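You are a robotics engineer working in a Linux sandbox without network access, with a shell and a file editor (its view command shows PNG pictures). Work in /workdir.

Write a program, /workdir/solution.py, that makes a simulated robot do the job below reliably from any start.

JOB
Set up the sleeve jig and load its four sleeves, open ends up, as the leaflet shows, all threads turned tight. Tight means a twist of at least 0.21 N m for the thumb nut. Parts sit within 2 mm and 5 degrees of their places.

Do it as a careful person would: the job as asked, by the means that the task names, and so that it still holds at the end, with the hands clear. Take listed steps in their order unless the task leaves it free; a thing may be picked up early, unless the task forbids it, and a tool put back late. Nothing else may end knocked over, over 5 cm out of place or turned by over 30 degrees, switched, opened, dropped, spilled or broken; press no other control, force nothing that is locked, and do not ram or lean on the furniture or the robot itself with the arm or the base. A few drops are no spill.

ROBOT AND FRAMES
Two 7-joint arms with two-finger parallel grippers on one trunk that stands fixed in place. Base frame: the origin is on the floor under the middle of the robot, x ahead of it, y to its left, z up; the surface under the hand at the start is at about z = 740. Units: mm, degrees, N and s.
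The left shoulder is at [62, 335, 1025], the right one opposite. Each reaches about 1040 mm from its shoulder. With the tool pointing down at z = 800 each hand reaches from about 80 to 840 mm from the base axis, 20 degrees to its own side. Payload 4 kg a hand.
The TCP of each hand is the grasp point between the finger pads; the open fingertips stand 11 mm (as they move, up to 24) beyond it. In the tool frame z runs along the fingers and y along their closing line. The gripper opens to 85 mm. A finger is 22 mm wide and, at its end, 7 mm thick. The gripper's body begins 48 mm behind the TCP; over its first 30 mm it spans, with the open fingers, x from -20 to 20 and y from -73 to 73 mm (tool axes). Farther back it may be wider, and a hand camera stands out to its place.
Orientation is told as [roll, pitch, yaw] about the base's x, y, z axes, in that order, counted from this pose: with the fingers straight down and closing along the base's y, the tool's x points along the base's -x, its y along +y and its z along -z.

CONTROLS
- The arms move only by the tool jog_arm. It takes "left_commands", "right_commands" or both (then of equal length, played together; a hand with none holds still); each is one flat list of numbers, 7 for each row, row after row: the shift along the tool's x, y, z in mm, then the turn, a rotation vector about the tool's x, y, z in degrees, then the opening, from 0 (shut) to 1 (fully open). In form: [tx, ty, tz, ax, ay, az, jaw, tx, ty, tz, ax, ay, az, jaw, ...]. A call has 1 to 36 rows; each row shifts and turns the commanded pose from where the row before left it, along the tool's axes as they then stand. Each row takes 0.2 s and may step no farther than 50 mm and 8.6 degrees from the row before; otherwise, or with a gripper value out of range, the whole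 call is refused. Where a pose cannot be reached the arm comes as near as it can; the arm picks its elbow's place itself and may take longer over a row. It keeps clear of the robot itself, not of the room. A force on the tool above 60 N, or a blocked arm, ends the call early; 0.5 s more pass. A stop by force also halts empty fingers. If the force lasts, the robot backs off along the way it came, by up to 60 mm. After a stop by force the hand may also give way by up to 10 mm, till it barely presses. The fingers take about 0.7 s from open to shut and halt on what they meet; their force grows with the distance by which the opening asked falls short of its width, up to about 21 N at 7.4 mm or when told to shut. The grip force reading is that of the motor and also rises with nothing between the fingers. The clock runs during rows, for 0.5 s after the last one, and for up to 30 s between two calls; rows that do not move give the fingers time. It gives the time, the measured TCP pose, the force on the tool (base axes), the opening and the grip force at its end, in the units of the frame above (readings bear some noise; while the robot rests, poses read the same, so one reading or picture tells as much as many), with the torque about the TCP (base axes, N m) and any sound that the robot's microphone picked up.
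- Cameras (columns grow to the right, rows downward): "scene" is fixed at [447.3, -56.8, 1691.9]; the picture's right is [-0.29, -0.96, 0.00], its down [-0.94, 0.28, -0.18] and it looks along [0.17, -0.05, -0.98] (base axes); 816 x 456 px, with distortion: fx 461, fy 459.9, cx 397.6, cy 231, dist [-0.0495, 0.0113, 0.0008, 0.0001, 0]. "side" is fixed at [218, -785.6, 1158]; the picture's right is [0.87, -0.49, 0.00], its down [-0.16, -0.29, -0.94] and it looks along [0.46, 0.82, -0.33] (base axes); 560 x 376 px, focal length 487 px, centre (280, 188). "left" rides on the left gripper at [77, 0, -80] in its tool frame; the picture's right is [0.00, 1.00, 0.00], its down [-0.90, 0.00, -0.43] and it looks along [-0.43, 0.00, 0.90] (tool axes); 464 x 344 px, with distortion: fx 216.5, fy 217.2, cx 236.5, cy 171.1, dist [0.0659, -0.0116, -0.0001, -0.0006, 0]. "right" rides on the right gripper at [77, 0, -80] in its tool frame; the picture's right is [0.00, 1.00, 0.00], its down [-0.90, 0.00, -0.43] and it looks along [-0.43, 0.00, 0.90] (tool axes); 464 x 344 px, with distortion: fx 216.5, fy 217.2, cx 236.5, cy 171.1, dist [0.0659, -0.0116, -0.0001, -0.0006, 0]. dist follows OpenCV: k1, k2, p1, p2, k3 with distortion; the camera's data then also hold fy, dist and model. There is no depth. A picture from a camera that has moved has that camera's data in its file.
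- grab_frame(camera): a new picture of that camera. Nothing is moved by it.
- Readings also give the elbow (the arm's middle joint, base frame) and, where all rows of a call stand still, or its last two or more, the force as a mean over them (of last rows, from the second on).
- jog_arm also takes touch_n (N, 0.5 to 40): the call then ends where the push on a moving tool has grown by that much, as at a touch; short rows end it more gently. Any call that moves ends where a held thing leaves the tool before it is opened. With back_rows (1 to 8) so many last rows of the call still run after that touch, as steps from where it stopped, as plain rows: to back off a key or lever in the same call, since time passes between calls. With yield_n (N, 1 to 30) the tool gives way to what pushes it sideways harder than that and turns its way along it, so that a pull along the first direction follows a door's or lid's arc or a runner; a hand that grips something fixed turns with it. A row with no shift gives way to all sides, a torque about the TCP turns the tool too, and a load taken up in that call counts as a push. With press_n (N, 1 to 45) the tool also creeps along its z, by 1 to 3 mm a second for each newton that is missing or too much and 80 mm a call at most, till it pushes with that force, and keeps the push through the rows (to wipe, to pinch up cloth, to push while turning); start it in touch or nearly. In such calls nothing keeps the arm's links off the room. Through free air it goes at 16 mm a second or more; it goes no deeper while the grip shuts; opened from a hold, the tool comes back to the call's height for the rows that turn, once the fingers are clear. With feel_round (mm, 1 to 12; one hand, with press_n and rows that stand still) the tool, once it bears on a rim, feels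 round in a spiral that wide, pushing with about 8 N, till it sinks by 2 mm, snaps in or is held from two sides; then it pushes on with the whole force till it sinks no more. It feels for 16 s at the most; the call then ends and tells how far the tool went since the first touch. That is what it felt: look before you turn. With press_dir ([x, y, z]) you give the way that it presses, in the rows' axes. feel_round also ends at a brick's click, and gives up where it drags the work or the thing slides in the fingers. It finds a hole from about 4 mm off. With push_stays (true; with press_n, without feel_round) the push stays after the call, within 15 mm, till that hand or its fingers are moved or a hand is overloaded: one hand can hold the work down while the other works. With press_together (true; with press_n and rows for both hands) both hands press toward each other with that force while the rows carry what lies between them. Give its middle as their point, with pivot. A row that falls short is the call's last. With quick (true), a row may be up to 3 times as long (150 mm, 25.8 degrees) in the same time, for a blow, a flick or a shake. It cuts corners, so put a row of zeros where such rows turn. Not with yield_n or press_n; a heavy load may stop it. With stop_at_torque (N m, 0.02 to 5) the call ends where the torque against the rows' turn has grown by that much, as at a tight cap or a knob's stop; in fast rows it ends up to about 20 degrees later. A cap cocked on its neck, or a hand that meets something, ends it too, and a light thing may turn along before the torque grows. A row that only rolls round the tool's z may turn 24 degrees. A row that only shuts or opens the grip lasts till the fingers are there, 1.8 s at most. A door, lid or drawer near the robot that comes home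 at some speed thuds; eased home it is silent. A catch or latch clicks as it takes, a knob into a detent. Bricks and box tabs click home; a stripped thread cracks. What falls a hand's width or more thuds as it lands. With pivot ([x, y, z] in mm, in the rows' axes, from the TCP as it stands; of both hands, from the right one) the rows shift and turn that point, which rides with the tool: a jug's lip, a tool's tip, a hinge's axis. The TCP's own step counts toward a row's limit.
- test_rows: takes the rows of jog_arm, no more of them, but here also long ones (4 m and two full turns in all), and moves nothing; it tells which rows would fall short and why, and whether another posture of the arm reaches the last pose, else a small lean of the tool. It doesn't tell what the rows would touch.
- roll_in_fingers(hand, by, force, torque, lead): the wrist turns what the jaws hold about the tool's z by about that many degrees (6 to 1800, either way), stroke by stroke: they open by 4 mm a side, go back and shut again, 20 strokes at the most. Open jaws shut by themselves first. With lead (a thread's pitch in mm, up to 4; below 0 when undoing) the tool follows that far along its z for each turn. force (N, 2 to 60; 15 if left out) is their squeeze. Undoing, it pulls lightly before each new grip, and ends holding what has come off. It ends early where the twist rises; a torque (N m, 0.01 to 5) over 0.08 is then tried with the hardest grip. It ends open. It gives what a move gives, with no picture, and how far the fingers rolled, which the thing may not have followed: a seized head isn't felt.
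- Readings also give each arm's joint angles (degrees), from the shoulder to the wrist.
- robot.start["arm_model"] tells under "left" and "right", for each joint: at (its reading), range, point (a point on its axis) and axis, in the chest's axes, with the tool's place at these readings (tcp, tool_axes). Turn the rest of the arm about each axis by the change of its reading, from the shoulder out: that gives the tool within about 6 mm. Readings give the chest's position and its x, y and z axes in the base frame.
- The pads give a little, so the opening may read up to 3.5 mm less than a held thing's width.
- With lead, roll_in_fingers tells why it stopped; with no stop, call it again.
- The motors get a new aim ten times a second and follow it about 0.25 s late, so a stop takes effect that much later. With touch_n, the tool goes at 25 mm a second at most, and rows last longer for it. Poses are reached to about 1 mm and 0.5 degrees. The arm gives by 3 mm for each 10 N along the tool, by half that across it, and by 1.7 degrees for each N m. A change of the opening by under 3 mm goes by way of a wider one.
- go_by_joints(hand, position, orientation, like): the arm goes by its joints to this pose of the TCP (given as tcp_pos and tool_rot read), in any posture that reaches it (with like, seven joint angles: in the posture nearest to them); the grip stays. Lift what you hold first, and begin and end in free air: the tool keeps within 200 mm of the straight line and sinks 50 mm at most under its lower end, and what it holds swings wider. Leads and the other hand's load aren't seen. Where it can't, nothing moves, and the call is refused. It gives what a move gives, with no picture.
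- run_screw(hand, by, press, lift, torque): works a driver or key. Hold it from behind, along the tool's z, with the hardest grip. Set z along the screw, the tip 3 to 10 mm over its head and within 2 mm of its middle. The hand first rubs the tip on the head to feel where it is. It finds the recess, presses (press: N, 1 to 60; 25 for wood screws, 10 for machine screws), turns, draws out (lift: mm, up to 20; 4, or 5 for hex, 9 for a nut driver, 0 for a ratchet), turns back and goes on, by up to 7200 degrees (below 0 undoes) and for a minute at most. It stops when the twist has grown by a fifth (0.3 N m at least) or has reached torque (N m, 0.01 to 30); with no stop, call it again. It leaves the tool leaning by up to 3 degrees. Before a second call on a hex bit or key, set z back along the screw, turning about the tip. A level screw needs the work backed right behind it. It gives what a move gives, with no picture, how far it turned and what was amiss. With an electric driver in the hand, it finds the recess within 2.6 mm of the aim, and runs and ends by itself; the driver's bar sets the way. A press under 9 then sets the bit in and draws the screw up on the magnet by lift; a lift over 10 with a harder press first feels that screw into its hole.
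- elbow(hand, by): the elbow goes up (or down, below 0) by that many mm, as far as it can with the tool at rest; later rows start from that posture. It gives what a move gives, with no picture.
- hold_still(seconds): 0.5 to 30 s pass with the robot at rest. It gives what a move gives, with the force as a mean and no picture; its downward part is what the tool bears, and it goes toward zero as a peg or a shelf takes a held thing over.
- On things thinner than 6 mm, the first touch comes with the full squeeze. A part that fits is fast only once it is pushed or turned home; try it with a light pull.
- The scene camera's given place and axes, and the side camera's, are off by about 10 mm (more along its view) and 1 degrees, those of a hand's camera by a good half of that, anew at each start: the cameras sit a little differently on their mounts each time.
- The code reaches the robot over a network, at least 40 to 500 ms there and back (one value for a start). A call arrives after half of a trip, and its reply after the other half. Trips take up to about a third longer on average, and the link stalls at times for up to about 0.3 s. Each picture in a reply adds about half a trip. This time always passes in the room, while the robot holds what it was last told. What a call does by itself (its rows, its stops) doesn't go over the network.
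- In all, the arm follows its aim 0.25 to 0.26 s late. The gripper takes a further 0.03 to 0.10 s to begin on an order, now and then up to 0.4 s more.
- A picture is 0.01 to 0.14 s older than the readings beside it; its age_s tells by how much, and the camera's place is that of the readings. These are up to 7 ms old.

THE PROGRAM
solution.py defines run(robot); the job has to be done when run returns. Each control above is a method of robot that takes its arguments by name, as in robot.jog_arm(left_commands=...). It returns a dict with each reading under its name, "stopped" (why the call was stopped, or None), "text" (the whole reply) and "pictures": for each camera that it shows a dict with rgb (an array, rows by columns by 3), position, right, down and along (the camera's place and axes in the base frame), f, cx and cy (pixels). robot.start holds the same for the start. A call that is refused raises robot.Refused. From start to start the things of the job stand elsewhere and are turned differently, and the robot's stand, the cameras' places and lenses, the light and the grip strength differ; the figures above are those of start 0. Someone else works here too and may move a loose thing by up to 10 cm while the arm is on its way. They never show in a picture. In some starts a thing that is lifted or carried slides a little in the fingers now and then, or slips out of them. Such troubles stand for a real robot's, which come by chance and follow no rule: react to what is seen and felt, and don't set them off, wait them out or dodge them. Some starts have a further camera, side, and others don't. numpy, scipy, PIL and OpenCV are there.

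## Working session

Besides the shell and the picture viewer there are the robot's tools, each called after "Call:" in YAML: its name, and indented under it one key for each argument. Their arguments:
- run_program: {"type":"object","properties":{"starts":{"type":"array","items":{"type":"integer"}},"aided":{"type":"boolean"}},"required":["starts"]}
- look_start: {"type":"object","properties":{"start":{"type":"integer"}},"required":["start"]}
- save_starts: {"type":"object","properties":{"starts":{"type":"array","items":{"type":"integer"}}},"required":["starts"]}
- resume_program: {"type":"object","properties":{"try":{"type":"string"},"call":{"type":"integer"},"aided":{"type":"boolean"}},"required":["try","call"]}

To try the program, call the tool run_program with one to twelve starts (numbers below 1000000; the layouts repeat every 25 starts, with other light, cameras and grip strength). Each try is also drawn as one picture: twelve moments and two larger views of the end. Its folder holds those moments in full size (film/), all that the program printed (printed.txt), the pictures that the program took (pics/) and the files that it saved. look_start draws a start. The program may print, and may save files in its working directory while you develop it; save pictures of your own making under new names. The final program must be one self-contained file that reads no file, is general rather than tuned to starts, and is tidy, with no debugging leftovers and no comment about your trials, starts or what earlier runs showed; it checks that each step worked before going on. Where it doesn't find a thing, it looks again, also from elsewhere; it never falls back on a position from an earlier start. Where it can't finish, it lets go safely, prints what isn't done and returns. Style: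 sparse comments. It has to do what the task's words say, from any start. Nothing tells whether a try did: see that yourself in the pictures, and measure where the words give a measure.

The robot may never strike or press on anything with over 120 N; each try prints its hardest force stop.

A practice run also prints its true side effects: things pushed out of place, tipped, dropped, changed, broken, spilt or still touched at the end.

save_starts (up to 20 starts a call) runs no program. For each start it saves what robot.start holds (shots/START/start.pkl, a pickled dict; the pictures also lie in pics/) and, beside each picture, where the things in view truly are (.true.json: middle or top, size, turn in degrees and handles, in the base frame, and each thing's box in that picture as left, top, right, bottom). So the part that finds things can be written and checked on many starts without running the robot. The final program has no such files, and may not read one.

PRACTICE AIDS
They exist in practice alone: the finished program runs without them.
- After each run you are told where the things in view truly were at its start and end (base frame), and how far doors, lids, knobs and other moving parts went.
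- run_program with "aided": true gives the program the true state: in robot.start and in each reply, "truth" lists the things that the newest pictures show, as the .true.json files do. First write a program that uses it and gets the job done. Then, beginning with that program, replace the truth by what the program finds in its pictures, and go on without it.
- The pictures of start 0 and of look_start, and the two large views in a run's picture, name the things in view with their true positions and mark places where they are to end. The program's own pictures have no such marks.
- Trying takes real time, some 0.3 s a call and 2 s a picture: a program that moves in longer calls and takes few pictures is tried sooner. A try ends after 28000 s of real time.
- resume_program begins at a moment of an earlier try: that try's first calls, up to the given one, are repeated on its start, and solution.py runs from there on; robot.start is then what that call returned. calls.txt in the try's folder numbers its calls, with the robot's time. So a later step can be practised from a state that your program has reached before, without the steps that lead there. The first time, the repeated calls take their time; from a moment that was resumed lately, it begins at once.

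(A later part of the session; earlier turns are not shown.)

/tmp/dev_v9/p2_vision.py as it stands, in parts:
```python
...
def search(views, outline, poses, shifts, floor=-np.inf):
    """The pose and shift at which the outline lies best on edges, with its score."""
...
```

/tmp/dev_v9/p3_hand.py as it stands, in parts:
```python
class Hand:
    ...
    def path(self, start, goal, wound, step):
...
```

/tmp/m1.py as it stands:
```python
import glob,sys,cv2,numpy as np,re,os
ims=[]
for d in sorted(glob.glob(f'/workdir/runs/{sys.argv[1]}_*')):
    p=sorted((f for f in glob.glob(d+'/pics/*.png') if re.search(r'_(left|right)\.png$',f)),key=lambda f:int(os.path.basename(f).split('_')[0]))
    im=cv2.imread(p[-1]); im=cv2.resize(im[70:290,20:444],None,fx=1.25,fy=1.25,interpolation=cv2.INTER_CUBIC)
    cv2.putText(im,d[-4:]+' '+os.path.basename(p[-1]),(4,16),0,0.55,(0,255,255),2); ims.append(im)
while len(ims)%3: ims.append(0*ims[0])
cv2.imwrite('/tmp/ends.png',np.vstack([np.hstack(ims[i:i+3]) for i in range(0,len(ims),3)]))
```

View /tmp/ends.png

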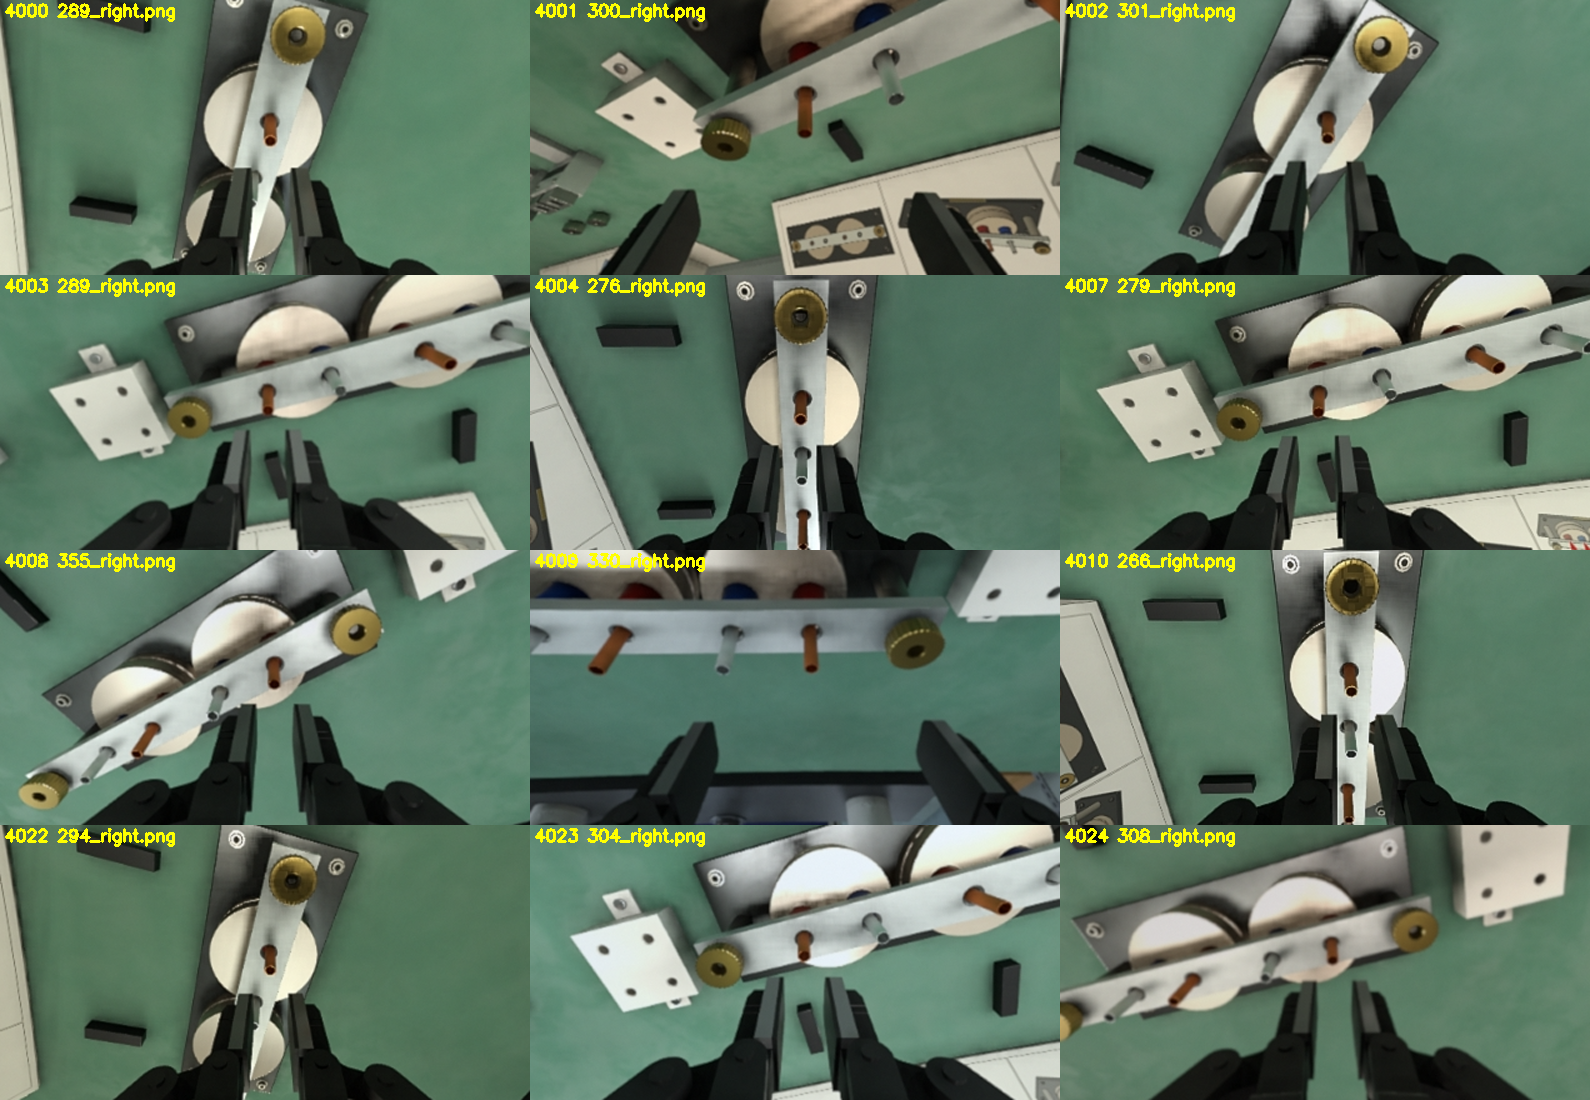

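Call:
run_program:
  starts: [4005,4006,4011,4012,4013,4014,4015,4016,4017,4018,4019,4020]

```text
start 4005: the program ran to its end; ended at 789 s after 277 calls; force stops 0; side effects: none; picture: runs/030_start4005/film.png
truly, at the start (base frame, mm): blue nest middle [522.0, -7.0, 753.0], turned 126.0 degrees; aluminium sleeve middle [593.0, -465.0, 778.0], turned 90.0 degrees; red nest middle [473.0, -88.0, 753.0], turned 47.0 degrees; copper sleeve middle [593.0, -425.0, 778.0], turned 90.0 degrees; blue nest middle [741.0, -39.0, 753.0], turned -60.0 degrees; aluminium sleeve middle [637.0, -425.0, 778.0], turned 90.0 degrees; red nest middle [503.0, -160.0, 753.0], turned -32.0 degrees; copper sleeve middle [637.0, -465.0, 778.0], turned 90.0 degrees; guide bridge middle [740.0, -220.0, 759.0], turned -90.0 degrees; thumb nut middle [672.0, 129.0, 748.0], turned -106.0 degrees; thumb nut middle [573.0, -3.0, 748.0], turned -68.0 degrees
truly, at the end (base frame, mm): blue nest middle [605.0, -145.0, 786.0], turned 110.0 degrees; aluminium sleeve middle [605.0, -250.0, 813.0], turned 105.0 degrees; red nest middle [605.0, -190.0, 786.0], turned 32.0 degrees; copper sleeve middle [605.0, -190.0, 813.0], turned 120.0 degrees; blue nest middle [605.0, -250.0, 786.0], turned -75.0 degrees; aluminium sleeve middle [605.0, -145.0, 813.0], turned 120.0 degrees; red nest middle [605.0, -293.0, 786.0], turned -48.0 degrees; copper sleeve middle [605.0, -293.0, 813.0], turned 105.0 degrees; guide bridge middle [605.0, -220.0, 814.0], turned -90.0 degrees; thumb nut middle [605.0, -92.0, 827.0], turned -156.0 degrees; thumb nut middle [605.0, -348.0, 827.0], turned 155.0 degrees; gripper body middle [598.0, -615.0, 769.0], turned -90.0 degrees
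The jig is set up and loaded.

start 4006: the program ran to its end; ended at 715 s after 241 calls; force stops 0; side effects: none; picture: runs/030_start4006/film.png
truly, at the start (base frame, mm): blue nest middle [743.0, -84.0, 753.0], turned 142.0 degrees; aluminium sleeve middle [643.0, -315.0, 778.0], turned 90.0 degrees; red nest middle [758.0, 116.0, 753.0], turned 32.0 degrees; copper sleeve middle [643.0, -275.0, 778.0], turned 90.0 degrees; blue nest middle [469.0, -93.0, 753.0], turned -169.0 degrees; aluminium sleeve middle [687.0, -275.0, 778.0], turned 90.0 degrees; red nest middle [524.0, 126.0, 753.0], turned -148.0 degrees; copper sleeve middle [687.0, -315.0, 778.0], turned 90.0 degrees; guide bridge middle [790.0, -70.0, 759.0], turned -90.0 degrees; thumb nut middle [451.0, 83.0, 748.0], turned -100.0 degrees; thumb nut middle [518.0, 182.0, 748.0], turned -119.0 degrees
truly, at the end (base frame, mm): blue nest middle [655.0, -100.0, 786.0], turned 134.0 degrees; aluminium sleeve middle [655.0, -100.0, 813.0], turned 105.0 degrees; red nest middle [655.0, -144.0, 786.0], turned 32.0 degrees; copper sleeve middle [655.0, -41.0, 814.0], turned 105.0 degrees; blue nest middle [655.0, 4.0, 786.0], turned -168.0 degrees; aluminium sleeve middle [655.0, 3.0, 814.0], turned 15.0 degrees; red nest middle [655.0, -40.0, 786.0], turned -162.0 degrees; copper sleeve middle [655.0, -144.0, 813.0], turned 105.0 degrees; guide bridge middle [655.0, -70.0, 814.0], turned -90.0 degrees; thumb nut middle [655.0, -198.0, 827.0], turned 101.0 degrees; thumb nut middle [655.0, 58.0, 827.0], turned -173.0 degrees; centring bush middle [595.0, -610.0, 749.0], turned 90.0 degrees; gripper body middle [648.0, -465.0, 769.0], turned -90.0 degrees; gripper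 body middle [648.0, -545.0, 769.0], turned -90.0 degrees; centring bush middle [650.0, -610.0, 749.0], turned 90.0 degrees
The jig is set up and loaded.

start 4011: the program ran to its end; ended at 805 s after 264 calls; force stops 0; side effects: none; picture: runs/030_start4011/film.png
truly, at the start (base frame, mm): blue nest middle [488.0, 111.0, 753.0], turned -124.0 degrees; aluminium sleeve middle [593.0, -265.0, 778.0], turned 90.0 degrees; red nest middle [596.0, 159.0, 753.0], turned 6.0 degrees; copper sleeve middle [593.0, -225.0, 778.0], turned 90.0 degrees; blue nest middle [692.0, 258.0, 753.0], turned -134.0 degrees; aluminium sleeve middle [637.0, -225.0, 778.0], turned 90.0 degrees; red nest middle [688.0, -7.0, 753.0], turned -23.0 degrees; copper sleeve middle [637.0, -265.0, 778.0], turned 90.0 degrees; guide bridge middle [762.0, -106.0, 758.0], turned -93.0 degrees; thumb nut middle [358.0, 172.0, 748.0], turned -77.0 degrees; thumb nut middle [643.0, 213.0, 748.0], turned -179.0 degrees; gripper body middle [598.0, -415.0, 769.0], turned -90.0 degrees; gripper body middle [598.0, -495.0, 769.0], turned -90.0 degrees
truly, at the end (base frame, mm): blue nest middle [605.0, -50.0, 786.0], turned -140.0 degrees; aluminium sleeve middle [605.0, -49.0, 813.0], turned 105.0 degrees; red nest middle [605.0, 10.0, 786.0], turned -8.0 degrees; copper sleeve middle [606.0, 10.0, 813.0], turned 104.0 degrees; blue nest middle [605.0, 54.0, 786.0], turned -149.0 degrees; aluminium sleeve middle [605.0, 54.0, 813.0], turned 120.0 degrees; red nest middle [605.0, -94.0, 786.0], turned -23.0 degrees; copper sleeve middle [605.0, -93.0, 813.0], turned 105.0 degrees; guide bridge middle [605.0, -19.0, 814.0], turned -90.0 degrees; thumb nut middle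 [605.0, -148.0, 827.0], turned 116.0 degrees; thumb nut middle [605.0, 108.0, 827.0], turned 101.0 degrees; centring bush middle [545.0, -560.0, 749.0], turned 90.0 degrees; gripper body middle [598.0, -415.0, 769.0], turned -90.0 degrees; gripper body middle [598.0, -495.0, 769.0], turned -90.0 degrees; centring bush middle [600.0, -560.0, 749.0], turned 90.0 degrees
The jig is set up and loaded.

start 4012: the program ran to its end; ended at 806 s after 280 calls; force stops 0; side effects: none; picture: runs/030_start4012/film.png
truly, at the start (base frame, mm): blue nest middle [512.0, -167.0, 753.0], turned -13.0 degrees; aluminium sleeve middle [593.0, -365.0, 778.0], turned 90.0 degrees; red nest middle [720.0, 138.0, 753.0], turned 25.0 degrees; copper sleeve middle [593.0, -325.0, 778.0], turned 90.0 degrees; blue nest middle [701.0, 207.0, 753.0], turned -156.0 degrees; aluminium sleeve middle [637.0, -325.0, 778.0], turned 90.0 degrees; red nest middle [433.0, -107.0, 753.0], turned -121.0 degrees; copper sleeve middle [637.0, -365.0, 778.0], turned 90.0 degrees; guide bridge middle [736.0, -136.0, 759.0], turned -86.0 degrees; thumb nut middle [395.0, -8.0, 748.0], turned -110.0 degrees; thumb nut middle [456.0, 229.0, 748.0], turned 85.0 degrees
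truly, at the end (base frame, mm): blue nest middle [605.0, -150.0, 786.0], turned -58.0 degrees; aluminium sleeve middle [605.0, -150.0, 813.0], turned 105.0 degrees; red nest middle [605.0, -90.0, 786.0], turned 25.0 degrees; copper sleeve middle [605.0, -90.0, 813.0], turned 120.0 degrees; blue nest middle [605.0, -46.0, 786.0], turned 176.0 degrees; aluminium sleeve middle [605.0, -46.0, 813.0], turned 120.0 degrees; red nest middle [605.0, -194.0, 786.0], turned -137.0 degrees; copper sleeve middle [605.0, -194.0, 813.0], turned 105.0 degrees; guide bridge middle [605.0, -121.0, 814.0], turned -90.0 degrees; thumb nut middle [605.0, -248.0, 827.0], turned 168.0 degrees; thumb nut middle [605.0, 8.0, 827.0], turned -43.0 degrees; gripper body middle [598.0, -515.0, 769.0], turned -90.0 degrees; centring bush middle [545.0, -660.0, 749.0], turned 90.0 degrees; gripper body middle [598.0, -595.0, 769.0], turned -90.0 degrees; centring bush middle [600.0, -660.0, 749.0], turned 90.0 degrees
The jig is set up and loaded.

start 4013: the program ran to its end; ended at 880 s after 325 calls; force stops 0; side effects: none; picture: runs/030_start4013/film.png
truly, at the start (base frame, mm): blue nest middle [686.0, -191.0, 753.0], turned 12.0 degrees; aluminium sleeve middle [593.0, -465.0, 778.0], turned 90.0 degrees; red nest middle [694.0, -22.0, 753.0], turned 166.0 degrees; copper sleeve middle [593.0, -425.0, 778.0], turned 90.0 degrees; blue nest middle [540.0, -5.0, 753.0], turned -97.0 degrees; aluminium sleeve middle [637.0, -425.0, 778.0], turned 90.0 degrees; red nest middle [577.0, 61.0, 753.0], turned -55.0 degrees; copper sleeve middle [637.0, -465.0, 778.0], turned 90.0 degrees; guide bridge middle [740.0, -220.0, 759.0], turned -90.0 degrees;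 thumb nut middle [718.0, 81.0, 748.0], turned 87.0 degrees; thumb nut middle [441.0, -90.0, 748.0], turned -127.0 degrees
truly, at the end (base frame, mm): blue nest middle [605.0, -146.0, 786.0], turned 13.0 degrees; aluminium sleeve middle [606.0, -250.0, 813.0], turned 120.0 degrees; red nest middle [605.0, -294.0, 786.0], turned 150.0 degrees; copper sleeve middle [605.0, -190.0, 813.0], turned 120.0 degrees; blue nest middle [605.0, -250.0, 786.0], turned -156.0 degrees; aluminium sleeve middle [605.0, -145.0, 813.0], turned 120.0 degrees; red nest middle [605.0, -190.0, 786.0], turned -69.0 degrees; copper sleeve middle [606.0, -294.0, 813.0], turned 105.0 degrees; guide bridge middle [606.0, -219.0, 814.0], turned -90.0 degrees; thumb nut middle [605.0, -92.0, 827.0], turned 35.0 degrees; thumb nut middle [605.0, -348.0, 827.0], turned 97.0 degrees; gripper body middle [598.0, -615.0, 769.0], turned -90.0 degrees
blue nest 74 mm left of the middle: the blue nest slipped out of the fingers
blue nest 30 mm right of the middle: the blue nest slipped out of the fingers
The jig is set up and loaded.

start 4014: the program ran to its end; ended at 860 s after 334 calls; force stops 0; side effects: none; picture: runs/030_start4014/film.png
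truly, at the start (base frame, mm): blue nest middle [480.0, 13.0, 753.0], turned 104.0 degrees; aluminium sleeve middle [643.0, -265.0, 778.0], turned 90.0 degrees; red nest middle [547.0, 125.0, 753.0], turned 80.0 degrees; copper sleeve middle [643.0, -225.0, 778.0], turned 90.0 degrees; blue nest middle [759.0, 193.0, 753.0], turned 118.0 degrees; aluminium sleeve middle [687.0, -225.0, 778.0], turned 90.0 degrees; red nest middle [732.0, 313.0, 753.0], turned -52.0 degrees; copper sleeve middle [687.0, -265.0, 778.0], turned 90.0 degrees; guide bridge middle [773.0, 0.0, 759.0], turned -93.0 degrees; thumb nut middle [643.0, 282.0, 748.0], turned 84.0 degrees; thumb nut middle [701.0, 201.0, 748.0], turned 21.0 degrees; gripper body middle [648.0, -415.0, 769.0], turned -90.0 degrees
truly, at the end (base frame, mm): blue nest middle [655.0, -50.0, 786.0], turned 44.0 degrees; aluminium sleeve middle [656.0, -50.0, 813.0], turned 105.0 degrees; red nest middle [655.0, -94.0, 786.0], turned -175.0 degrees; copper sleeve middle [656.0, 10.0, 813.0], turned 15.0 degrees; blue nest middle [655.0, 55.0, 786.0], turned 103.0 degrees; aluminium sleeve middle [655.0, 55.0, 813.0], turned 120.0 degrees; red nest middle [655.0, 10.0, 786.0], turned -83.0 degrees; copper sleeve middle [654.0, -94.0, 813.0], turned 104.0 degrees; guide bridge middle [655.0, -20.0, 814.0], turned -90.0 degrees; thumb nut middle [655.0, -148.0, 827.0], turned -57.0 degrees; thumb nut middle [655.0, 108.0, 827.0], turned -24.0 degrees; centring bush middle [595.0, -560.0, 749.0], turned 90.0 degrees; gripper body middle [648.0, -415.0, 769.0], turned -90.0 degrees; gripper body middle [648.0, -495.0, 769.0], turned -90.0 degrees; centring bush middle [650.0, -560.0, 749.0], turned 90.0 degrees
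thumb nut 128 mm left of the middle: the thumb nut slipped out of the fingers
thumb nut 128 mm left of the middle: the thumb nut slipped out of the fingers
The jig is set up and loaded.

start 4015: the program ran to its end; ended at 714 s after 262 calls; force stops 0; side effects: none; picture: runs/030_start4015/film.png
truly, at the start (base frame, mm): blue nest middle [514.0, -119.0, 753.0], turned -69.0 degrees; aluminium sleeve middle [593.0, -315.0, 778.0], turned 90.0 degrees; red nest middle [706.0, 122.0, 753.0], turned -51.0 degrees; copper sleeve middle [593.0, -275.0, 778.0], turned 90.0 degrees; blue nest middle [685.0, -128.0, 753.0], turned -122.0 degrees; aluminium sleeve middle [637.0, -275.0, 778.0], turned 90.0 degrees; red nest middle [465.0, 107.0, 753.0], turned 79.0 degrees; copper sleeve middle [637.0, -315.0, 778.0], turned 90.0 degrees; guide bridge middle [739.0, -53.0, 759.0], turned -90.0 degrees; thumb nut middle [468.0, -6.0, 748.0], turned 127.0 degrees; thumb nut middle [659.0, 128.0, 748.0], turned -91.0 degrees
truly, at the end (base frame, mm): blue nest middle [605.0, 5.0, 786.0], turned -69.0 degrees; aluminium sleeve middle [604.0, -100.0, 813.0], turned 105.0 degrees; red nest middle [605.0, -144.0, 786.0], turned -65.0 degrees; copper sleeve middle [605.0, -40.0, 813.0], turned 105.0 degrees; blue nest middle [605.0, -100.0, 786.0], turned -122.0 degrees; aluminium sleeve middle [605.0, 5.0, 813.0], turned 120.0 degrees; red nest middle [605.0, -40.0, 786.0], turned 50.0 degrees; copper sleeve middle [605.0, -144.0, 813.0], turned 105.0 degrees; guide bridge middle [604.0, -70.0, 814.0], turned -90.0 degrees; thumb nut middle [605.0, -198.0, 827.0], turned -26.0 degrees; thumb nut middle [605.0, 58.0, 827.0], turned -141.0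 degrees; gripper body middle [598.0, -465.0, 769.0], turned -90.0 degrees; centring bush middle [545.0, -610.0, 749.0], turned 90.0 degrees; gripper body middle [598.0, -545.0, 769.0], turned -90.0 degrees; centring bush middle [600.0, -610.0, 749.0], turned 90.0 degrees
The jig is set up and loaded.

start 4016: the program ran to its end; ended at 743 s after 260 calls; force stops 0; side effects: none; picture: runs/030_start4016/film.png
truly, at the start (base frame, mm): blue nest middle [741.0, 143.0, 753.0], turned 116.0 degrees; aluminium sleeve middle [643.0, -315.0, 778.0], turned 90.0 degrees; red nest middle [559.0, -51.0, 753.0], turned 93.0 degrees; copper sleeve middle [643.0, -275.0, 778.0], turned 90.0 degrees; blue nest middle [664.0, 168.0, 753.0], turned 129.0 degrees; aluminium sleeve middle [687.0, -275.0, 778.0], turned 90.0 degrees; red nest middle [482.0, 61.0, 753.0], turned -105.0 degrees; copper sleeve middle [687.0, -315.0, 778.0], turned 90.0 degrees; guide bridge middle [797.0, -69.0, 759.0], turned -82.0 degrees; thumb nut middle [468.0, 128.0, 748.0], turned -65.0 degrees; thumb nut middle [499.0, -29.0, 748.0], turned 101.0 degrees; centring bush middle [595.0, -610.0, 749.0], turned 90.0 degrees; centring bush middle [650.0, -610.0, 749.0], turned 90.0 degrees; gripper body middle [648.0, -545.0, 769.0], turned -90.0 degrees; tool plate middle [655.0, -760.0, 753.0], turned -90.0 degrees; gripper body middle [648.0, -465.0, 769.0], turned -90.0 degrees
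truly, at the end (base frame, mm): blue nest middle [655.0, -100.0, 786.0], turned 101.0 degrees; aluminium sleeve middle [654.0, -99.0, 813.0], turned 105.0 degrees; red nest middle [655.0, -143.0, 786.0], turned 78.0 degrees; copper sleeve middle [654.0, -40.0, 813.0], turned 105.0 degrees; blue nest middle [655.0, 4.0, 786.0], turned 114.0 degrees; aluminium sleeve middle [655.0, 4.0, 813.0], turned 120.0 degrees; red nest middle [655.0, -40.0, 786.0], turned -29.0 degrees; copper sleeve middle [655.0, -144.0, 813.0], turned 105.0 degrees; guide bridge middle [655.0, -70.0, 814.0], turned -90.0 degrees; thumb nut middle [655.0, 58.0, 827.0], turned -114.0 degrees; thumb nut middle [655.0, -198.0, 827.0], turned -52.0 degrees; centring bush middle [595.0, -610.0, 749.0], turned 90.0 degrees; gripper body middle [648.0, -465.0, 769.0], turned -90.0 degrees; gripper body middle [648.0, -545.0, 769.0], turned -90.0 degrees; centring bush middle [650.0, -610.0, 749.0], turned 90.0 degrees
The jig is set up and loaded.

start 4017: the program ran to its end; ended at 748 s after 245 calls; force stops 0; side effects: none; picture: runs/030_start4017/film.png
truly, at the start (base frame, mm): blue nest middle [534.0, 20.0, 753.0], turned -23.0 degrees; aluminium sleeve middle [593.0, -415.0, 778.0], turned 90.0 degrees; red nest middle [490.0, -29.0, 753.0], turned 17.0 degrees; copper sleeve middle [593.0, -375.0, 778.0], turned 90.0 degrees; blue nest middle [473.0, 92.0, 753.0], turned 92.0 degrees; aluminium sleeve middle [637.0, -375.0, 778.0], turned 90.0 degrees; red nest middle [675.0, 51.0, 753.0], turned 125.0 degrees; copper sleeve middle [637.0, -415.0, 778.0], turned 90.0 degrees; guide bridge middle [770.0, -155.0, 759.0], turned -91.0 degrees; thumb nut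 middle [693.0, 115.0, 748.0], turned 159.0 degrees; thumb nut middle [459.0, -138.0, 748.0], turned 23.0 degrees
truly, at the end (base frame, mm): blue nest middle [605.0, -200.0, 786.0], turned -54.0 degrees; aluminium sleeve middle [605.0, -200.0, 813.0], turned 105.0 degrees; red nest middle [605.0, -243.0, 786.0], turned -14.0 degrees; copper sleeve middle [605.0, -140.0, 813.0], turned 120.0 degrees; blue nest middle [605.0, -96.0, 786.0], turned 75.0 degrees; aluminium sleeve middle [604.0, -96.0, 813.0], turned 120.0 degrees; red nest middle [605.0, -140.0, 786.0], turned 110.0 degrees; copper sleeve middle [605.0, -243.0, 813.0], turned 104.0 degrees; guide bridge middle [605.0, -169.0, 814.0], turned -90.0 degrees; thumb nut middle [605.0, -42.0, 827.0], turned 109.0 degrees; thumb nut middle [605.0, -298.0, 827.0], turned -116.0 degrees; gripper body middle [598.0, -565.0, 769.0], turned -90.0 degrees; gripper body middle [598.0, -645.0, 769.0], turned -90.0 degrees; centring bush middle [545.0, -710.0, 749.0], turned 90.0 degrees
The jig is set up and loaded.

start 4018: the program ran to its end; ended at 794 s after 256 calls; force stops 0; side effects: none; picture: runs/030_start4018/film.png
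truly, at the start (base frame, mm): blue nest middle [474.0, -176.0, 753.0], turned -22.0 degrees; aluminium sleeve middle [593.0, -415.0, 778.0], turned 90.0 degrees; red nest middle [717.0, 124.0, 753.0], turned 113.0 degrees; copper sleeve middle [593.0, -375.0, 778.0], turned 90.0 degrees; blue nest middle [681.0, 233.0, 753.0], turned -107.0 degrees; aluminium sleeve middle [637.0, -375.0, 778.0], turned 90.0 degrees; red nest middle [884.0, 5.0, 753.0], turned -178.0 degrees; copper sleeve middle [637.0, -415.0, 778.0], turned 90.0 degrees; guide bridge middle [697.0, -155.0, 752.0], turned -90.0 degrees; thumb nut middle [402.0, 35.0, 748.0], turned -115.0 degrees; thumb nut middle [499.0, 116.0, 748.0], turned -58.0 degrees
truly, at the end (base frame, mm): blue nest middle [605.0, -200.0, 786.0], turned -21.0 degrees; aluminium sleeve middle [604.0, -200.0, 813.0], turned 119.0 degrees; red nest middle [605.0, -140.0, 786.0], turned 114.0 degrees; copper sleeve middle [605.0, -140.0, 813.0], turned 120.0 degrees; blue nest middle [605.0, -96.0, 786.0], turned -136.0 degrees; aluminium sleeve middle [604.0, -96.0, 813.0], turned 119.0 degrees; red nest middle [605.0, -244.0, 786.0], turned 152.0 degrees; copper sleeve middle [605.0, -244.0, 813.0], turned 104.0 degrees; guide bridge middle [606.0, -170.0, 814.0], turned -90.0 degrees; thumb nut middle [605.0, -298.0, 827.0], turned -175.0 degrees; thumb nut middle [605.0, -42.0, 827.0], turned 177.0 degrees; gripper body middle [598.0, -565.0, 769.0], turned -90.0 degrees; gripper body middle [598.0, -645.0, 769.0], turned -90.0 degrees; centring bush middle [545.0, -710.0, 749.0], turned 90.0 degrees
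red nest 30 mm left of the middle: the fingers missed the red nest
The jig is set up and loaded.

start 4019: the program ran to its end; ended at 796 s after 295 calls; force stops 0; side effects: none; picture: runs/030_start4019/film.png
truly, at the start (base frame, mm): blue nest middle [630.0, 37.0, 753.0], turned 146.0 degrees; aluminium sleeve middle [643.0, -415.0, 778.0], turned 90.0 degrees; red nest middle [706.0, 31.0, 753.0], turned -167.0 degrees; copper sleeve middle [643.0, -375.0, 778.0], turned 90.0 degrees; blue nest middle [546.0, -92.0, 753.0], turned 56.0 degrees; aluminium sleeve middle [687.0, -375.0, 778.0], turned 90.0 degrees; red nest middle [725.0, -175.0, 753.0], turned -112.0 degrees; copper sleeve middle [687.0, -415.0, 778.0], turned 90.0 degrees; guide bridge middle [776.0, -187.0, 759.0], turned -90.0 degrees; thumb nut middle [783.0, 36.0, 748.0], turned 167.0 degrees; thumb nut middle [752.0, 100.0, 748.0], turned 1.0 degrees
truly, at the end (base frame, mm): blue nest middle [655.0, -96.0, 786.0], turned 129.0 degrees; aluminium sleeve middle [656.0, -199.0, 813.0], turned 106.0 degrees; red nest middle [655.0, -140.0, 786.0], turned 163.0 degrees; copper sleeve middle [655.0, -140.0, 813.0], turned 106.0 degrees; blue nest middle [655.0, -200.0, 786.0], turned 41.0 degrees; aluminium sleeve middle [656.0, -96.0, 813.0], turned 119.0 degrees; red nest middle [655.0, -244.0, 786.0], turned -114.0 degrees; copper sleeve middle [655.0, -243.0, 813.0], turned 105.0 degrees; guide bridge middle [655.0, -170.0, 814.0], turned -90.0 degrees; thumb nut middle [655.0, -298.0, 827.0], turned 117.0 degrees; thumb nut middle [655.0, -42.0, 827.0], turned -50.0 degrees; gripper body middle [648.0, -565.0, 769.0], turned -90.0 degrees
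The jig is set up and loaded.

start 4020: the program ran to its end; ended at 815 s after 298 calls; force stops 0; side effects: none; picture: runs/030_start4020/film.png
truly, at the start (base frame, mm): blue nest middle [718.0, 145.0, 753.0], turned -33.0 degrees; aluminium sleeve middle [593.0, -415.0, 778.0], turned 90.0 degrees; red nest middle [476.0, -22.0, 753.0], turned 143.0 degrees; copper sleeve middle [593.0, -375.0, 778.0], turned 90.0 degrees; blue nest middle [484.0, 65.0, 753.0], turned -22.0 degrees; aluminium sleeve middle [637.0, -375.0, 778.0], turned 90.0 degrees; red nest middle [453.0, -89.0, 753.0], turned -125.0 degrees; copper sleeve middle [637.0, -415.0, 778.0], turned 90.0 degrees; guide bridge middle [761.0, -185.0, 759.0], turned -89.0 degrees; thumb nut middle [500.0, -140.0, 748.0], turned 80.0 degrees; thumb nut middle [662.0, 149.0, 748.0], turned 145.0 degrees; gripper body middle [598.0, -565.0, 769.0], turned -90.0 degrees
truly, at the end (base frame, mm): blue nest middle [605.0, -96.0, 786.0], turned -65.0 degrees; aluminium sleeve middle [605.0, -200.0, 813.0], turned 120.0 degrees; red nest middle [605.0, -139.0, 786.0], turned 173.0 degrees; copper sleeve middle [605.0, -139.0, 813.0], turned 120.0 degrees; blue nest middle [605.0, -200.0, 786.0], turned -53.0 degrees; aluminium sleeve middle [605.0, -96.0, 813.0], turned 120.0 degrees; red nest middle [605.0, -244.0, 786.0], turned -141.0 degrees; copper sleeve middle [606.0, -244.0, 813.0], turned 105.0 degrees; guide bridge middle [606.0, -170.0, 814.0], turned -90.0 degrees; thumb nut middle [605.0, -298.0, 827.0], turned -54.0 degrees; thumb nut middle [605.0, -42.0, 827.0], turned 8.0 degrees; gripper body middle [598.0, -565.0, 769.0], turned -90.0 degrees; gripper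 body middle [598.0, -645.0, 769.0], turned -90.0 degrees; centring bush middle [545.0, -710.0, 749.0], turned 90.0 degrees
blue nest 74 mm left of the middle: the blue nest slipped out of the fingers
thumb nut 128 mm left of the middle: the thumb nut slipped out of the fingers
The jig is set up and loaded.
```

```bash
cd /workdir; cat dev/p2_vision.py
```

```text
# Shapes, in mm. The jig's origin is midway between the discs' top faces; its y runs to the left.
BENCH = -45.0
PLATE_TOP = -33.0
POCKET_FLOOR = -12.0
POST_SHOULDER = 24.0
BRIDGE_TOP = 34.0
STUD_TOP = 41.0
NEST_FLOOR = -4.5
HOLDER = np.array([10.0, -225.0, -19.0])
HOLE_FLOOR = -20.0
OTHER_STATION = -368.0
HOLDER_HOLES = grid([-22, 22], [-20, 20], [0])
POSTS = (128.0, -128.0)
STATIONS = ((74.0, "blue", "aluminium"), (30.0, "red", "copper"), (-30.0, "blue", "aluminium"), (-74.0, "red", "copper"))


@functools.lru_cache(maxsize=None)
def ring(radius, z, count, y=0.0):
    a = np.arange(count) * 2 * np.pi / count
    return np.c_[radius * np.cos(a), y + radius * np.sin(a), 0 * a + z, -np.sin(a), np.cos(a), 0 * a]


def segment(a, b, count):
    a, b = np.array(a, float), np.array(b, float)
    return np.c_[a + (np.arange(count)[:, None] + 0.5) / count * (b - a), np.tile(unit(b - a), (count, 1))]


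def rectangle(half_x, half_y, z, spacing):
    corners = [(half_x, half_y, z), (-half_x, half_y, z), (-half_x, -half_y, z), (half_x, -half_y, z)]
    return np.vstack([segment(a, b, int(norm(np.subtract(a, b)) / spacing))
                      for a, b in zip(corners, corners[1:] + corners[:1])])


def jig_outline(eye):
    return np.vstack([ring(45.7, 0, 90, y) for y in (-52, 52)] + [ring(12.2, 0, 28, y) for y, _, _ in STATIONS])


def holder_outline(eye):
    return np.vstack([rectangle(40, 37.5, 0, 4)] + [ring(5, 0, 12) + np.r_[hole, 0, 0, 0] for hole in HOLDER_HOLES])


def fingertip_outline(eye):
    """The edges of the wide open fingers that the hand's camera sees against the scene, in the tool frame."""
    edges = [((11, 43.5, 7.2), (11, 48, 7.2), 5), ((8, 42.35, 10.5), (-7, 42.35, 10.5), 8), ((-10.7, 42.35, 4), (-10.7, 42.35, -26), 10)]
    return np.vstack([segment(np.multiply(a, flip), np.multiply(b, flip), count) for a, b, count in edges for flip in (1, [1, -1, 1])])


class Cylinder:
    """A round part: (radius, length) sections from its top or open end, at +z, downward."""

    def __init__(self, name, colour, sections, bore, grip_depth):
        self.name, self.colour, self.bore, self.grip_depth = name, colour, bore, grip_depth
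        self.radius, self.height = sections[0][0], sum(length for _, length in sections)
        self.width, self.half = 2 * self.radius, np.array([self.radius, self.radius, self.height / 2])
        levels = self.height / 2 - np.cumsum([0] + [length for _, length in sections])
        self.sections = [(radius, top, bottom) for (radius, _), top, bottom in zip(sections, levels, levels[1:])]
        self.surface = np.vstack([ring(radius, z, 12)[:, :3] for radius, top, bottom in self.sections
                                  for z in np.linspace(top, bottom, 2 + int((top - bottom) / 6))])

    def outline(self, eye):
        parts, distance = [], norm(eye[:2])
        for radius, top, bottom in self.sections:
            count = int(np.clip(3.3 * radius, 24, 40))
            for end, z in ((1, top), (-1, bottom)):
                if end * (eye[2] - z) < 0.15 * norm(eye) or (end > 0 and radius < self.radius):
                    arc = ring(radius, z - 0.15 * end * self.radius ** 0.5, count)
                    parts.append(arc[arc[:, :2] @ eye[:2] > radius ** 2])
                else:
                    parts.append(ring(0.96 * radius, z, count))
                    if self.bore > 4 and (end > 0 or radius < self.radius):
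                        parts.append(ring(self.bore, z, 20))
            if distance > 0.2 * norm(eye):
                for side in (1, -1):
                    foot = radius * heading(bearing(eye) + side * np.degrees(np.arccos(min(radius / distance, 1))))
                    parts.append(segment(foot + bottom * Z, foot + top * Z, int((top - bottom) / 2.2)))
        points = np.vstack(parts)
        below = np.maximum(self.sections[0][2] - points[:, 2:3], 0) * (eye[2] > 0)
        crossing = points[:, :2] + (eye[:2] - points[:, :2]) * below / (abs(eye[2]) + below + 1)
        return points[(norm(crossing) > self.radius) | (norm(points[:, :2]) > 0.9 * self.radius)
                      | (points[:, 2] > self.sections[0][2]) | (eye[2] < self.sections[0][2])]


class Bar:
    """The guide bridge, its length along y. It is the same either way up and either way round."""
    name, colour, width, height, radius = "guide bridge", "grey", 30.0, 10.0, 0.0
    half = np.array([15.0, 144.0, 5.0])
    holes = POSTS + tuple(y for y, _, _ in STATIONS)
    surface = grid([-15, 15], steps(144, 8), [-5, 5])

    def outline(self, eye):
        face, side = 5 * np.sign(eye[2] + 1e-9), 15 * np.sign(eye[0])
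        if abs(eye[2]) < 0.22 * abs(eye[0]):
            return rectangle(5, 144, side, 4)[:, [2, 1, 0, 5, 4, 3]]
        parts = [rectangle(14.8, 143.8, face, 4)] + [ring(6.0, face, 16, y) for y in self.holes]
        if abs(eye[0]) > 30:
            parts.append(segment((side, -144, -face), (side, 144, -face), 36))
        return np.vstack(parts)


NESTS = {colour: Cylinder(f"{colour} nest", colour, [(11.0, 26.0)], 6.0, 12.0) for colour in ("red", "blue")}
SLEEVES = {metal: Cylinder(f"{metal} sleeve", metal, [(3.7, 64.6)], 3.1, 17.0) for metal in ("copper", "aluminium")}
NUT = Cylinder("thumb nut", "brass", [(14.0, 10.5), (8.5, 5.5)], 4.9, 13.5)
BRIDGE = Bar()


def finger_hulls(opening):
    """Corner points of the convex pieces of both fingers, in the tool frame."""
    half, tip = opening / 2, tip_length(opening)
    pieces = [(11, [(half, tip), (half + 7.5, tip), (half + 8, tip - 15), (half + 15, tip - 38), (half, tip - 38)]),
              (18, [(half + 1, tip - 39), (half + 19, tip - 37), (62 + half / 4, -56), (62 + half / 4, -80), (12, -80)])]
    return [np.array([(x, side * y, z) for y, z in profile for x in (-depth, depth)])
            for depth, profile in pieces for side in (1, -1)]


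class View:
    """A picture of a hand camera. `mount` is the correction to where that camera is said to sit."""

    def __init__(self, picture, mount, tool, opening):
        self.focal = np.array([picture["f"], picture.get("fy", picture["f"])])
        self.centre = np.array([picture["cx"], picture["cy"]])
        self.dist = np.array(picture.get("dist", np.zeros(5)), float)
        self.stated = Pose(picture["position"], np.c_[picture["right"], picture["down"], picture["along"]])
        self.tool, self.opening = tool, opening
        self.raw = cv2.GaussianBlur(picture["rgb"].astype(np.float32), (0, 0), 0.6)
        self.size = np.array(self.raw.shape[1::-1])
        self.remount(mount)
        self.sort_colours()
        self.find_edges()

    def remount(self, mount):
        self.camera = self.stated @ Pose(mount[:3], turn(mount[3:]))
        self.free = np.zeros(self.raw.shape[:2], bool)
        self.free[2:-2, 3:-2] = True
        self.free = self.without(map(self.tool, finger_hulls(self.opening))).free

    def on_tool(self):
        """This view with the tool's frame for the world."""
        view = copy.copy(self)
        view.camera = self.tool.inverse() @ self.camera
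        return view

    def with_fingers(self):
        view = copy.copy(self)
        view.free = np.ones_like(self.free)
        return view

    def without(self, hulls):
        """This view with the convex bodies blanked out."""
        view, mask = copy.copy(self), self.free.astype(np.uint8)
        for hull in hulls:
            hull = hull[self.camera.local(hull)[:, 2] > 0]
            if len(hull):
                cv2.fillConvexPoly(mask, cv2.convexHull(np.round(self.project(hull)).astype(np.int32)), 0)
        view.free = mask > 0
        return view

    def past(self, solids, point):
        """This view without the solids that stand in front of the point."""
        def in_front(solid):
            gap = solid.distance(point)
            away = unit(solid.distance(point + 0.1 * np.eye(3)) - gap)
            return gap > 0 and (self.camera.pos - point) @ away < -gap and solid.distance(sight).min() < 40
        sight = np.linspace(point, self.camera.pos, 20)
        return self.without(solid.corners(0.5) for solid in solids if in_front(solid))

    def sort_colours(self):
        """Colour classes, with the green mat as the reference for the colour cast."""
        smooth = cv2.GaussianBlur(self.raw, (0, 0), 0.7) + 4
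        red, blue = np.log(smooth[..., 0] / smooth[..., 1]), np.log(smooth[..., 2] / smooth[..., 1])
        mat = (red < -0.17) & (red > -0.8) & (blue < 0.08) & (smooth[..., 1] > 50)
        self.exposure = np.median(smooth[..., 1][mat]) if mat.any() else 128.0
        self.light = smooth[..., 1] / self.exposure
        if mat.sum() > 500:
            unclipped = np.clip((259 - smooth[..., 1:].max(-1)) / 20, 0, 1)
            red = red - unclipped * (np.median(red[mat]) + 0.36)
            blue = blue - unclipped * (np.median(blue[mat]) + 0.25)
        pale = (np.abs(red) < 0.21) & (np.abs(blue + 0.03) < 0.25) & (self.light > 0.6)
        copper = (red > 0.05) & (blue < np.minimum(-0.33, -0.4 * red)) & (blue > -0.4 - 1.8 * red)
        sheen = cv2.morphologyEx(copper.astype(np.uint8), cv2.MORPH_CLOSE, np.ones((11, 11), np.uint8)) > 0
        self.colours = {
            "bench": (np.abs(red + 0.42) < 0.22) & (np.abs(blue + 0.25) < 0.2) & (self.light > 0.2),
            "grey": pale,
            "aluminium": pale,
            "red": (red > 0.4) & (blue > -0.4 * red),
            "blue": (blue > 0.25) & (red < -0.3),
            "copper": sheen & (red > -0.12) & (blue < -0.4 * red),
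            "brass": (red < 0.4) & (((red > -0.12) & (blue < np.where(smooth[..., 0] > 235, -0.17, -0.36)))
                                    | ((red > -0.35) & (blue < -0.55))),
        }

    def find_edges(self):
        """Edge direction (doubled angle) times a strength that saturates."""
        image = np.log(self.raw + 30)
        gx, gy = (cv2.Sobel(image, cv2.CV_32F, *d, scale=1 / 8) for d in ((1, 0), (0, 1)))
        field = np.dstack([(gx * gx - gy * gy).sum(-1), 2 * (gx * gy).sum(-1)])
        strength = norm(field)[..., None]
        self.field = cv2.GaussianBlur(field / (strength + 0.07 ** 2), (0, 0), 0.8)

    def project(self, points, camera=None):
        q = (camera or self.camera).local(points)
        x, y = q[..., 0] / np.maximum(q[..., 2], 1), q[..., 1] / np.maximum(q[..., 2], 1)
        k1, k2, p1, p2, k3 = self.dist
        r = np.minimum(x * x + y * y, 2.5)
        gain = 1 + r * (k1 + r * (k2 + r * k3)) + 2 * (p1 * y + p2 * x)
        return np.clip(np.stack([x * gain + p2 * r, y * gain + p1 * r], -1) * self.focal + self.centre, -3000, 3000)

    def ray(self, pixel):
        matrix = np.array([[self.focal[0], 0, self.centre[0]], [0, self.focal[1], self.centre[1]], [0, 0, 1]])
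        return unit(self.camera.rot @ [*cv2.undistortPoints(np.array([[pixel]], float), matrix, self.dist).ravel(), 1])

    def on_level(self, pixel, z):
        ray = self.ray(pixel)
        return self.camera.pos + ray * (z - self.camera.pos[2]) / min(ray[2], -0.05)

    def at(self, image, pixels):
        index = np.clip(np.round(pixels), 0, self.size - 1).astype(int)
        return image[index[..., 1], index[..., 0]]

    def colour_at(self, points):
        return np.median(self.at(self.raw, self.project(points)), 0) + 8

    def sees(self, points):
        return self.at(self.free, self.project(points))

    def share(self, colour, points):
        """The part of the visible points that has this colour."""
        pixels = self.project(points)
        seen = self.at(self.free, pixels)
        return self.at(self.colours[colour], pixels)[seen].sum() / max(seen.sum(), 0.3 * len(points), 1)

    def trace(self, outline, pose, floor=-np.inf):
        """The outline's visible points in its own frame, their pixels and their normals in the picture."""
        model = outline(pose.local(self.camera.pos))
        points = pose(model[:, :3])
        pixels = self.project(points)
        tangents = unit(self.project(pose(model[:, :3] + 0.1 * model[:, 3:])) - pixels)
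        keep = self.at(self.free, pixels) & (points[:, 2] > floor)
        return model[keep, :3], pixels[keep], np.c_[tangents[:, 1], -tangents[:, 0]][keep]

    def edge_match(self, pixels, normals):
        doubled = np.c_[normals[:, 0] ** 2 - normals[:, 1] ** 2, 2 * normals[:, 0] * normals[:, 1]]
        return (self.at(self.field, pixels) * doubled).sum(-1) * self.at(self.free, pixels)

    def nearest_edges(self, pixels, normals, span):
        """The strongest edge near each pixel along its normal, and whether there is one."""
        t = steps(span + 1, 0.25)
        xy = pixels[:, None] + normals[:, None] * t[:, None]
        profile = np.stack([map_coordinates(self.raw[..., c], [xy[..., 1], xy[..., 0]], order=1, mode="nearest")
                            for c in range(3)], -1)
        slope, t = norm(profile[:, 4:] - profile[:, :-4]), t[2:-2]
        best = np.clip((slope * np.exp(-0.5 * (t / span) ** 2)).argmax(1), 2, len(t) - 3)
        before, peak, after = (slope[np.arange(len(best)), best + d] for d in (-2, 0, 2))
        offset = t[best] + np.clip(0.25 * (before - after) / np.minimum(before - 2 * peak + after, -1e-6), -0.5, 0.5)
        found = (peak > 3 + 0.02 * profile.mean((1, 2))) & (peak >= before) & (peak >= after)
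        return pixels + normals * offset[:, None], found


def search(views, outline, poses, shifts, floor=-np.inf):
    """The pose and shift at which the outline lies best on edges, with its score."""
    best = (-1.0, poses[0])
    for pose in poses:
        total, count = np.zeros(len(shifts)), 0
        for view in views:
            points, _, normals = view.trace(outline, pose, floor)
            total += view.edge_match(view.project(pose(points) + shifts[:, None]), normals).sum(-1)
            count += len(points)
        score = total / max(count, 30)
        if score.max() > best[0]:
            best = (score.max(), pose + shifts[score.argmax()])
    return best


def matches(view, outline, pose, span, floor=-np.inf):
    """The outline's points that have an edge near by, those edges, their normals, and how many points are in view."""
    points, pixels, normals = view.trace(outline, pose, floor)
    if not len(points):
        return points, pixels, normals, 0
    edges, found = view.nearest_edges(pixels, normals, span)
    return points[found], edges[found], normals[found], len(points)


def refine(views, outline, pose, spread, axes=np.eye(3), floor=-np.inf, spans=(3, 2, 1.5, 1.2)):
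    """Fits the outline to edges. `spread` is the doubt in shift and turn about `axes`.

    Returns the pose and the part of the outline that lies on an edge."""
    spread, twist = np.maximum(spread, 1e-3), np.zeros(6)
    for span in spans:
        found = [matches(view, outline, pose.nudged(twist, axes), span, floor) for view in views]

        def errors(twist):
            moved = pose.nudged(twist, axes)
            return np.concatenate([((view.project(moved(points)) - edges) * normals).sum(1)
                                   for view, (points, edges, normals, _) in zip(views, found)])
        for _ in range(3):
            error = errors(twist)
            slope = np.stack([errors(twist + 0.01 * d) - error for d in np.eye(6)], 1) / 0.01
            weight = 1 / (1 + (error / (0.3 * span)) ** 2)
            twist = twist - np.linalg.solve(slope.T * weight @ slope + np.diag(spread ** -2),
                                            slope.T @ (weight * error) + twist / spread ** 2)
    return pose.nudged(twist, axes), (np.abs(errors(twist)) < 0.7).sum() / max(sum(f[3] for f in found), 30)


def spot_jig(view, z):
    """Looks for the two discs on the level z."""
    places = grid(np.arange(300, 950, 3), np.arange(-600, 450, 3), [z])
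    places = places[view.sees(places)]
    middle = Pose(view.on_level(view.centre * [1, 0.7], z))
    rim = ring(45.7, 0, 32)
    normals = view.project(middle(rim[:, :3] + 0.1 * rim[:, 3:])) - view.project(middle(rim[:, :3]))
    score = view.edge_match(view.project(places[:, None] + rim[:, :3]), unit(normals[:, ::-1] * [1, -1])).mean(1)
    peaks = []
    for _ in range(8):
        peaks.append(places[score.argmax()])
        score[norm(places - peaks[-1]) < 15] = -1
    best = (0.0, None)
    for a, b in itertools.combinations(peaks, 2):
        if abs(norm(a - b) - 104) < 14:
            pose = Pose((a + b) / 2, turn(((bearing(a - b)) % 180 - 90) * Z))
            best = max(best, fit_jig([view], pose, 6)[::-1], key=lambda fit: fit[0])
    return Pose([*best[1].pos[:2], z], best[1].levelled().rot) if best[0] > 0.5 else None


def fit_jig(views, guess, doubt):
    poses = [guess.nudged(np.r_[0, 0, dz, 0, 0, yaw]) for dz in (-9, -4.5, 0, 4.5, 9) for yaw in (-2, 0, 2)]
    _, pose = search(views, jig_outline, poses, grid(steps(doubt, 1.5), steps(doubt, 1.5), [0]))
    return refine(views, jig_outline, pose, [9, 9, 9, 1, 1, 3])


def calibrate(views, jig, jig_known):
    """The camera's mount and the jig's pose from several views of the jig and the open fingers, and how well they agree."""
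    fits = [(view, *fit_jig([view], jig, 21)) for view in views]
    views = [view for view, _, support in fits if support > 0.45]
    discs, fingers = [matches(view, jig_outline, pose, 1.5) for view, pose, support in fits if support > 0.45], []
    if len(views) < 2:
        return np.zeros(6), jig, 0.0
    spread = np.array([8, 8, 8, 1.5, 1.5, 1.5, 50, 50, 0.3, 50])

    def jig_at(p):
        return jig if jig_known else jig.nudged(np.r_[p[6:9], 0, 0, p[9]])

    def misfit(p, found, frames):
        mount = Pose(p[:3], turn(p[3:6]))
        return np.concatenate([[]] + [((view.project(frame(points), view.stated @ mount) - edges) * normals).sum(1)
                                      for view, frame, (points, edges, normals, _) in zip(views, frames, found)])

    def errors(p):
        return np.r_[misfit(p, discs, [jig_at(p)] * len(views)), 0.3 * p / spread,
                     0.45 * misfit(p, fingers, [view.tool for view in views])]
    p = least_squares(errors, np.zeros(10), loss="soft_l1").x
    for span, finger_span, scale in ((2, 7, 0.8), (2, 4, 0.5), (1.5, 2.5, 0.3), (1.2, 2, 0.3)):
        for view in views:
            view.remount(p[:6])
        discs = [matches(view, jig_outline, jig_at(p), span) for view in views]
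        fingers = [matches(view.with_fingers(), fingertip_outline, view.tool, finger_span) for view in views]
        p = least_squares(errors, p, loss="cauchy", f_scale=scale).x
    return p[:6], jig_at(p), (np.abs(misfit(p, discs, [jig_at(p)] * len(views))) < 0.7).sum() / sum(f[3] for f in discs)


def blobs(view, colour):
    """Area, middle pixel and thickness of each patch of this colour, the largest first."""
    mask = cv2.morphologyEx((view.colours[colour] & view.free).astype(np.uint8), cv2.MORPH_CLOSE, np.ones((3, 3), np.uint8))
    _, labels, stats, middles = cv2.connectedComponentsWithStats(mask)
    depth, areas = cv2.distanceTransform(mask, cv2.DIST_L2, 3), stats[:, 4]
    return [(areas[i], middles[i], 2 * depth[labels == i].max()) for i in np.argsort(-areas) if i and areas[i] > 15]


class Chart:
    """Several views laid together on one level, seen from above."""
    CELL = 2.0

    def __init__(self, views, centre, z, reach=440):
        side = steps(reach, self.CELL)
        self.places = (grid(side, side, [0]) + [centre[0], centre[1], z]).reshape(len(side), len(side), 3)
        seen, bench, pale = np.zeros((3, len(side), len(side)), np.float32)
        for view in views:
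            pixels = view.project(self.places)
            weight = view.at(view.free, pixels) * unit(view.camera.pos - self.places)[..., 2] ** 4
            seen += weight
            bench += weight * view.at(view.colours["bench"], pixels)
            pale += weight * view.at(view.colours["grey"], pixels)
        self.bench, self.pale = bench / (seen + 1e-3), pale / (seen + 1e-3)

    def best_match(self, pattern, yaws, allowed):
        """Where a pattern fits best. Each of its parts is a layer and the boxes (x, y, half x, half y) that it should fill."""
        side = steps(max(max(abs(x) + hx, abs(y) + hy) for _, boxes in pattern for x, y, hx, hy in boxes) * 1.15, self.CELL)
        cells = grid(side, side, [0]).reshape(len(side), len(side), 3)
        allowed, best = allowed(self.places), (-1.0, None)
        for yaw in yaws:
            local, score = cells @ turn(yaw * Z), allowed.astype(np.float32)
            for layer, boxes in pattern:
                kernel = sum((np.abs(local[..., 0] - x) <= hx) & (np.abs(local[..., 1] - y) <= hy) for x, y, hx, hy in boxes)
                score = score * cv2.filter2D(layer, -1, (kernel / kernel.sum()).astype(np.float32))
            if score.max() > best[0]:
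                best = (score.max(), Pose(self.places.reshape(-1, 3)[score.argmax()], turn(yaw * Z)))
        return best

    def is_bare(self, points):
        index = np.clip(np.round((points - self.places[0, 0]) / self.CELL), 0, len(self.bench) - 1).astype(int)
        return self.bench[index[:, 0], index[:, 1]].mean() > 0.85
```

```bash
cd /workdir; python3 /tmp/m1.py 030; cat > /tmp/m2.py <<'E'
import glob,cv2,numpy as np,re,os
rows=[]
for d in ('030_start4014','030_start4020'):
    p=sorted((f for f in glob.glob(f'/workdir/runs/{d}/pics/*.png') if re.search(r'_(left|right)\.png$',f)),key=lambda f:int(os.path.basename(f).split('_')[0]))
    ims=[]
    for f in p[-18:][::2]:
        im=cv2.imread(f); cv2.putText(im,d[-4:]+' '+os.path.basename(f),(4,16),0,0.55,(0,255,255),2); ims.append(im)
    cv2.imwrite(f'/tmp/nuts_{d[-4:]}.png',np.vstack([np.hstack(ims[i:i+3]) for i in range(0,9,3)]))
E
python3 /tmp/m2.py
```

```text
(no output)
```

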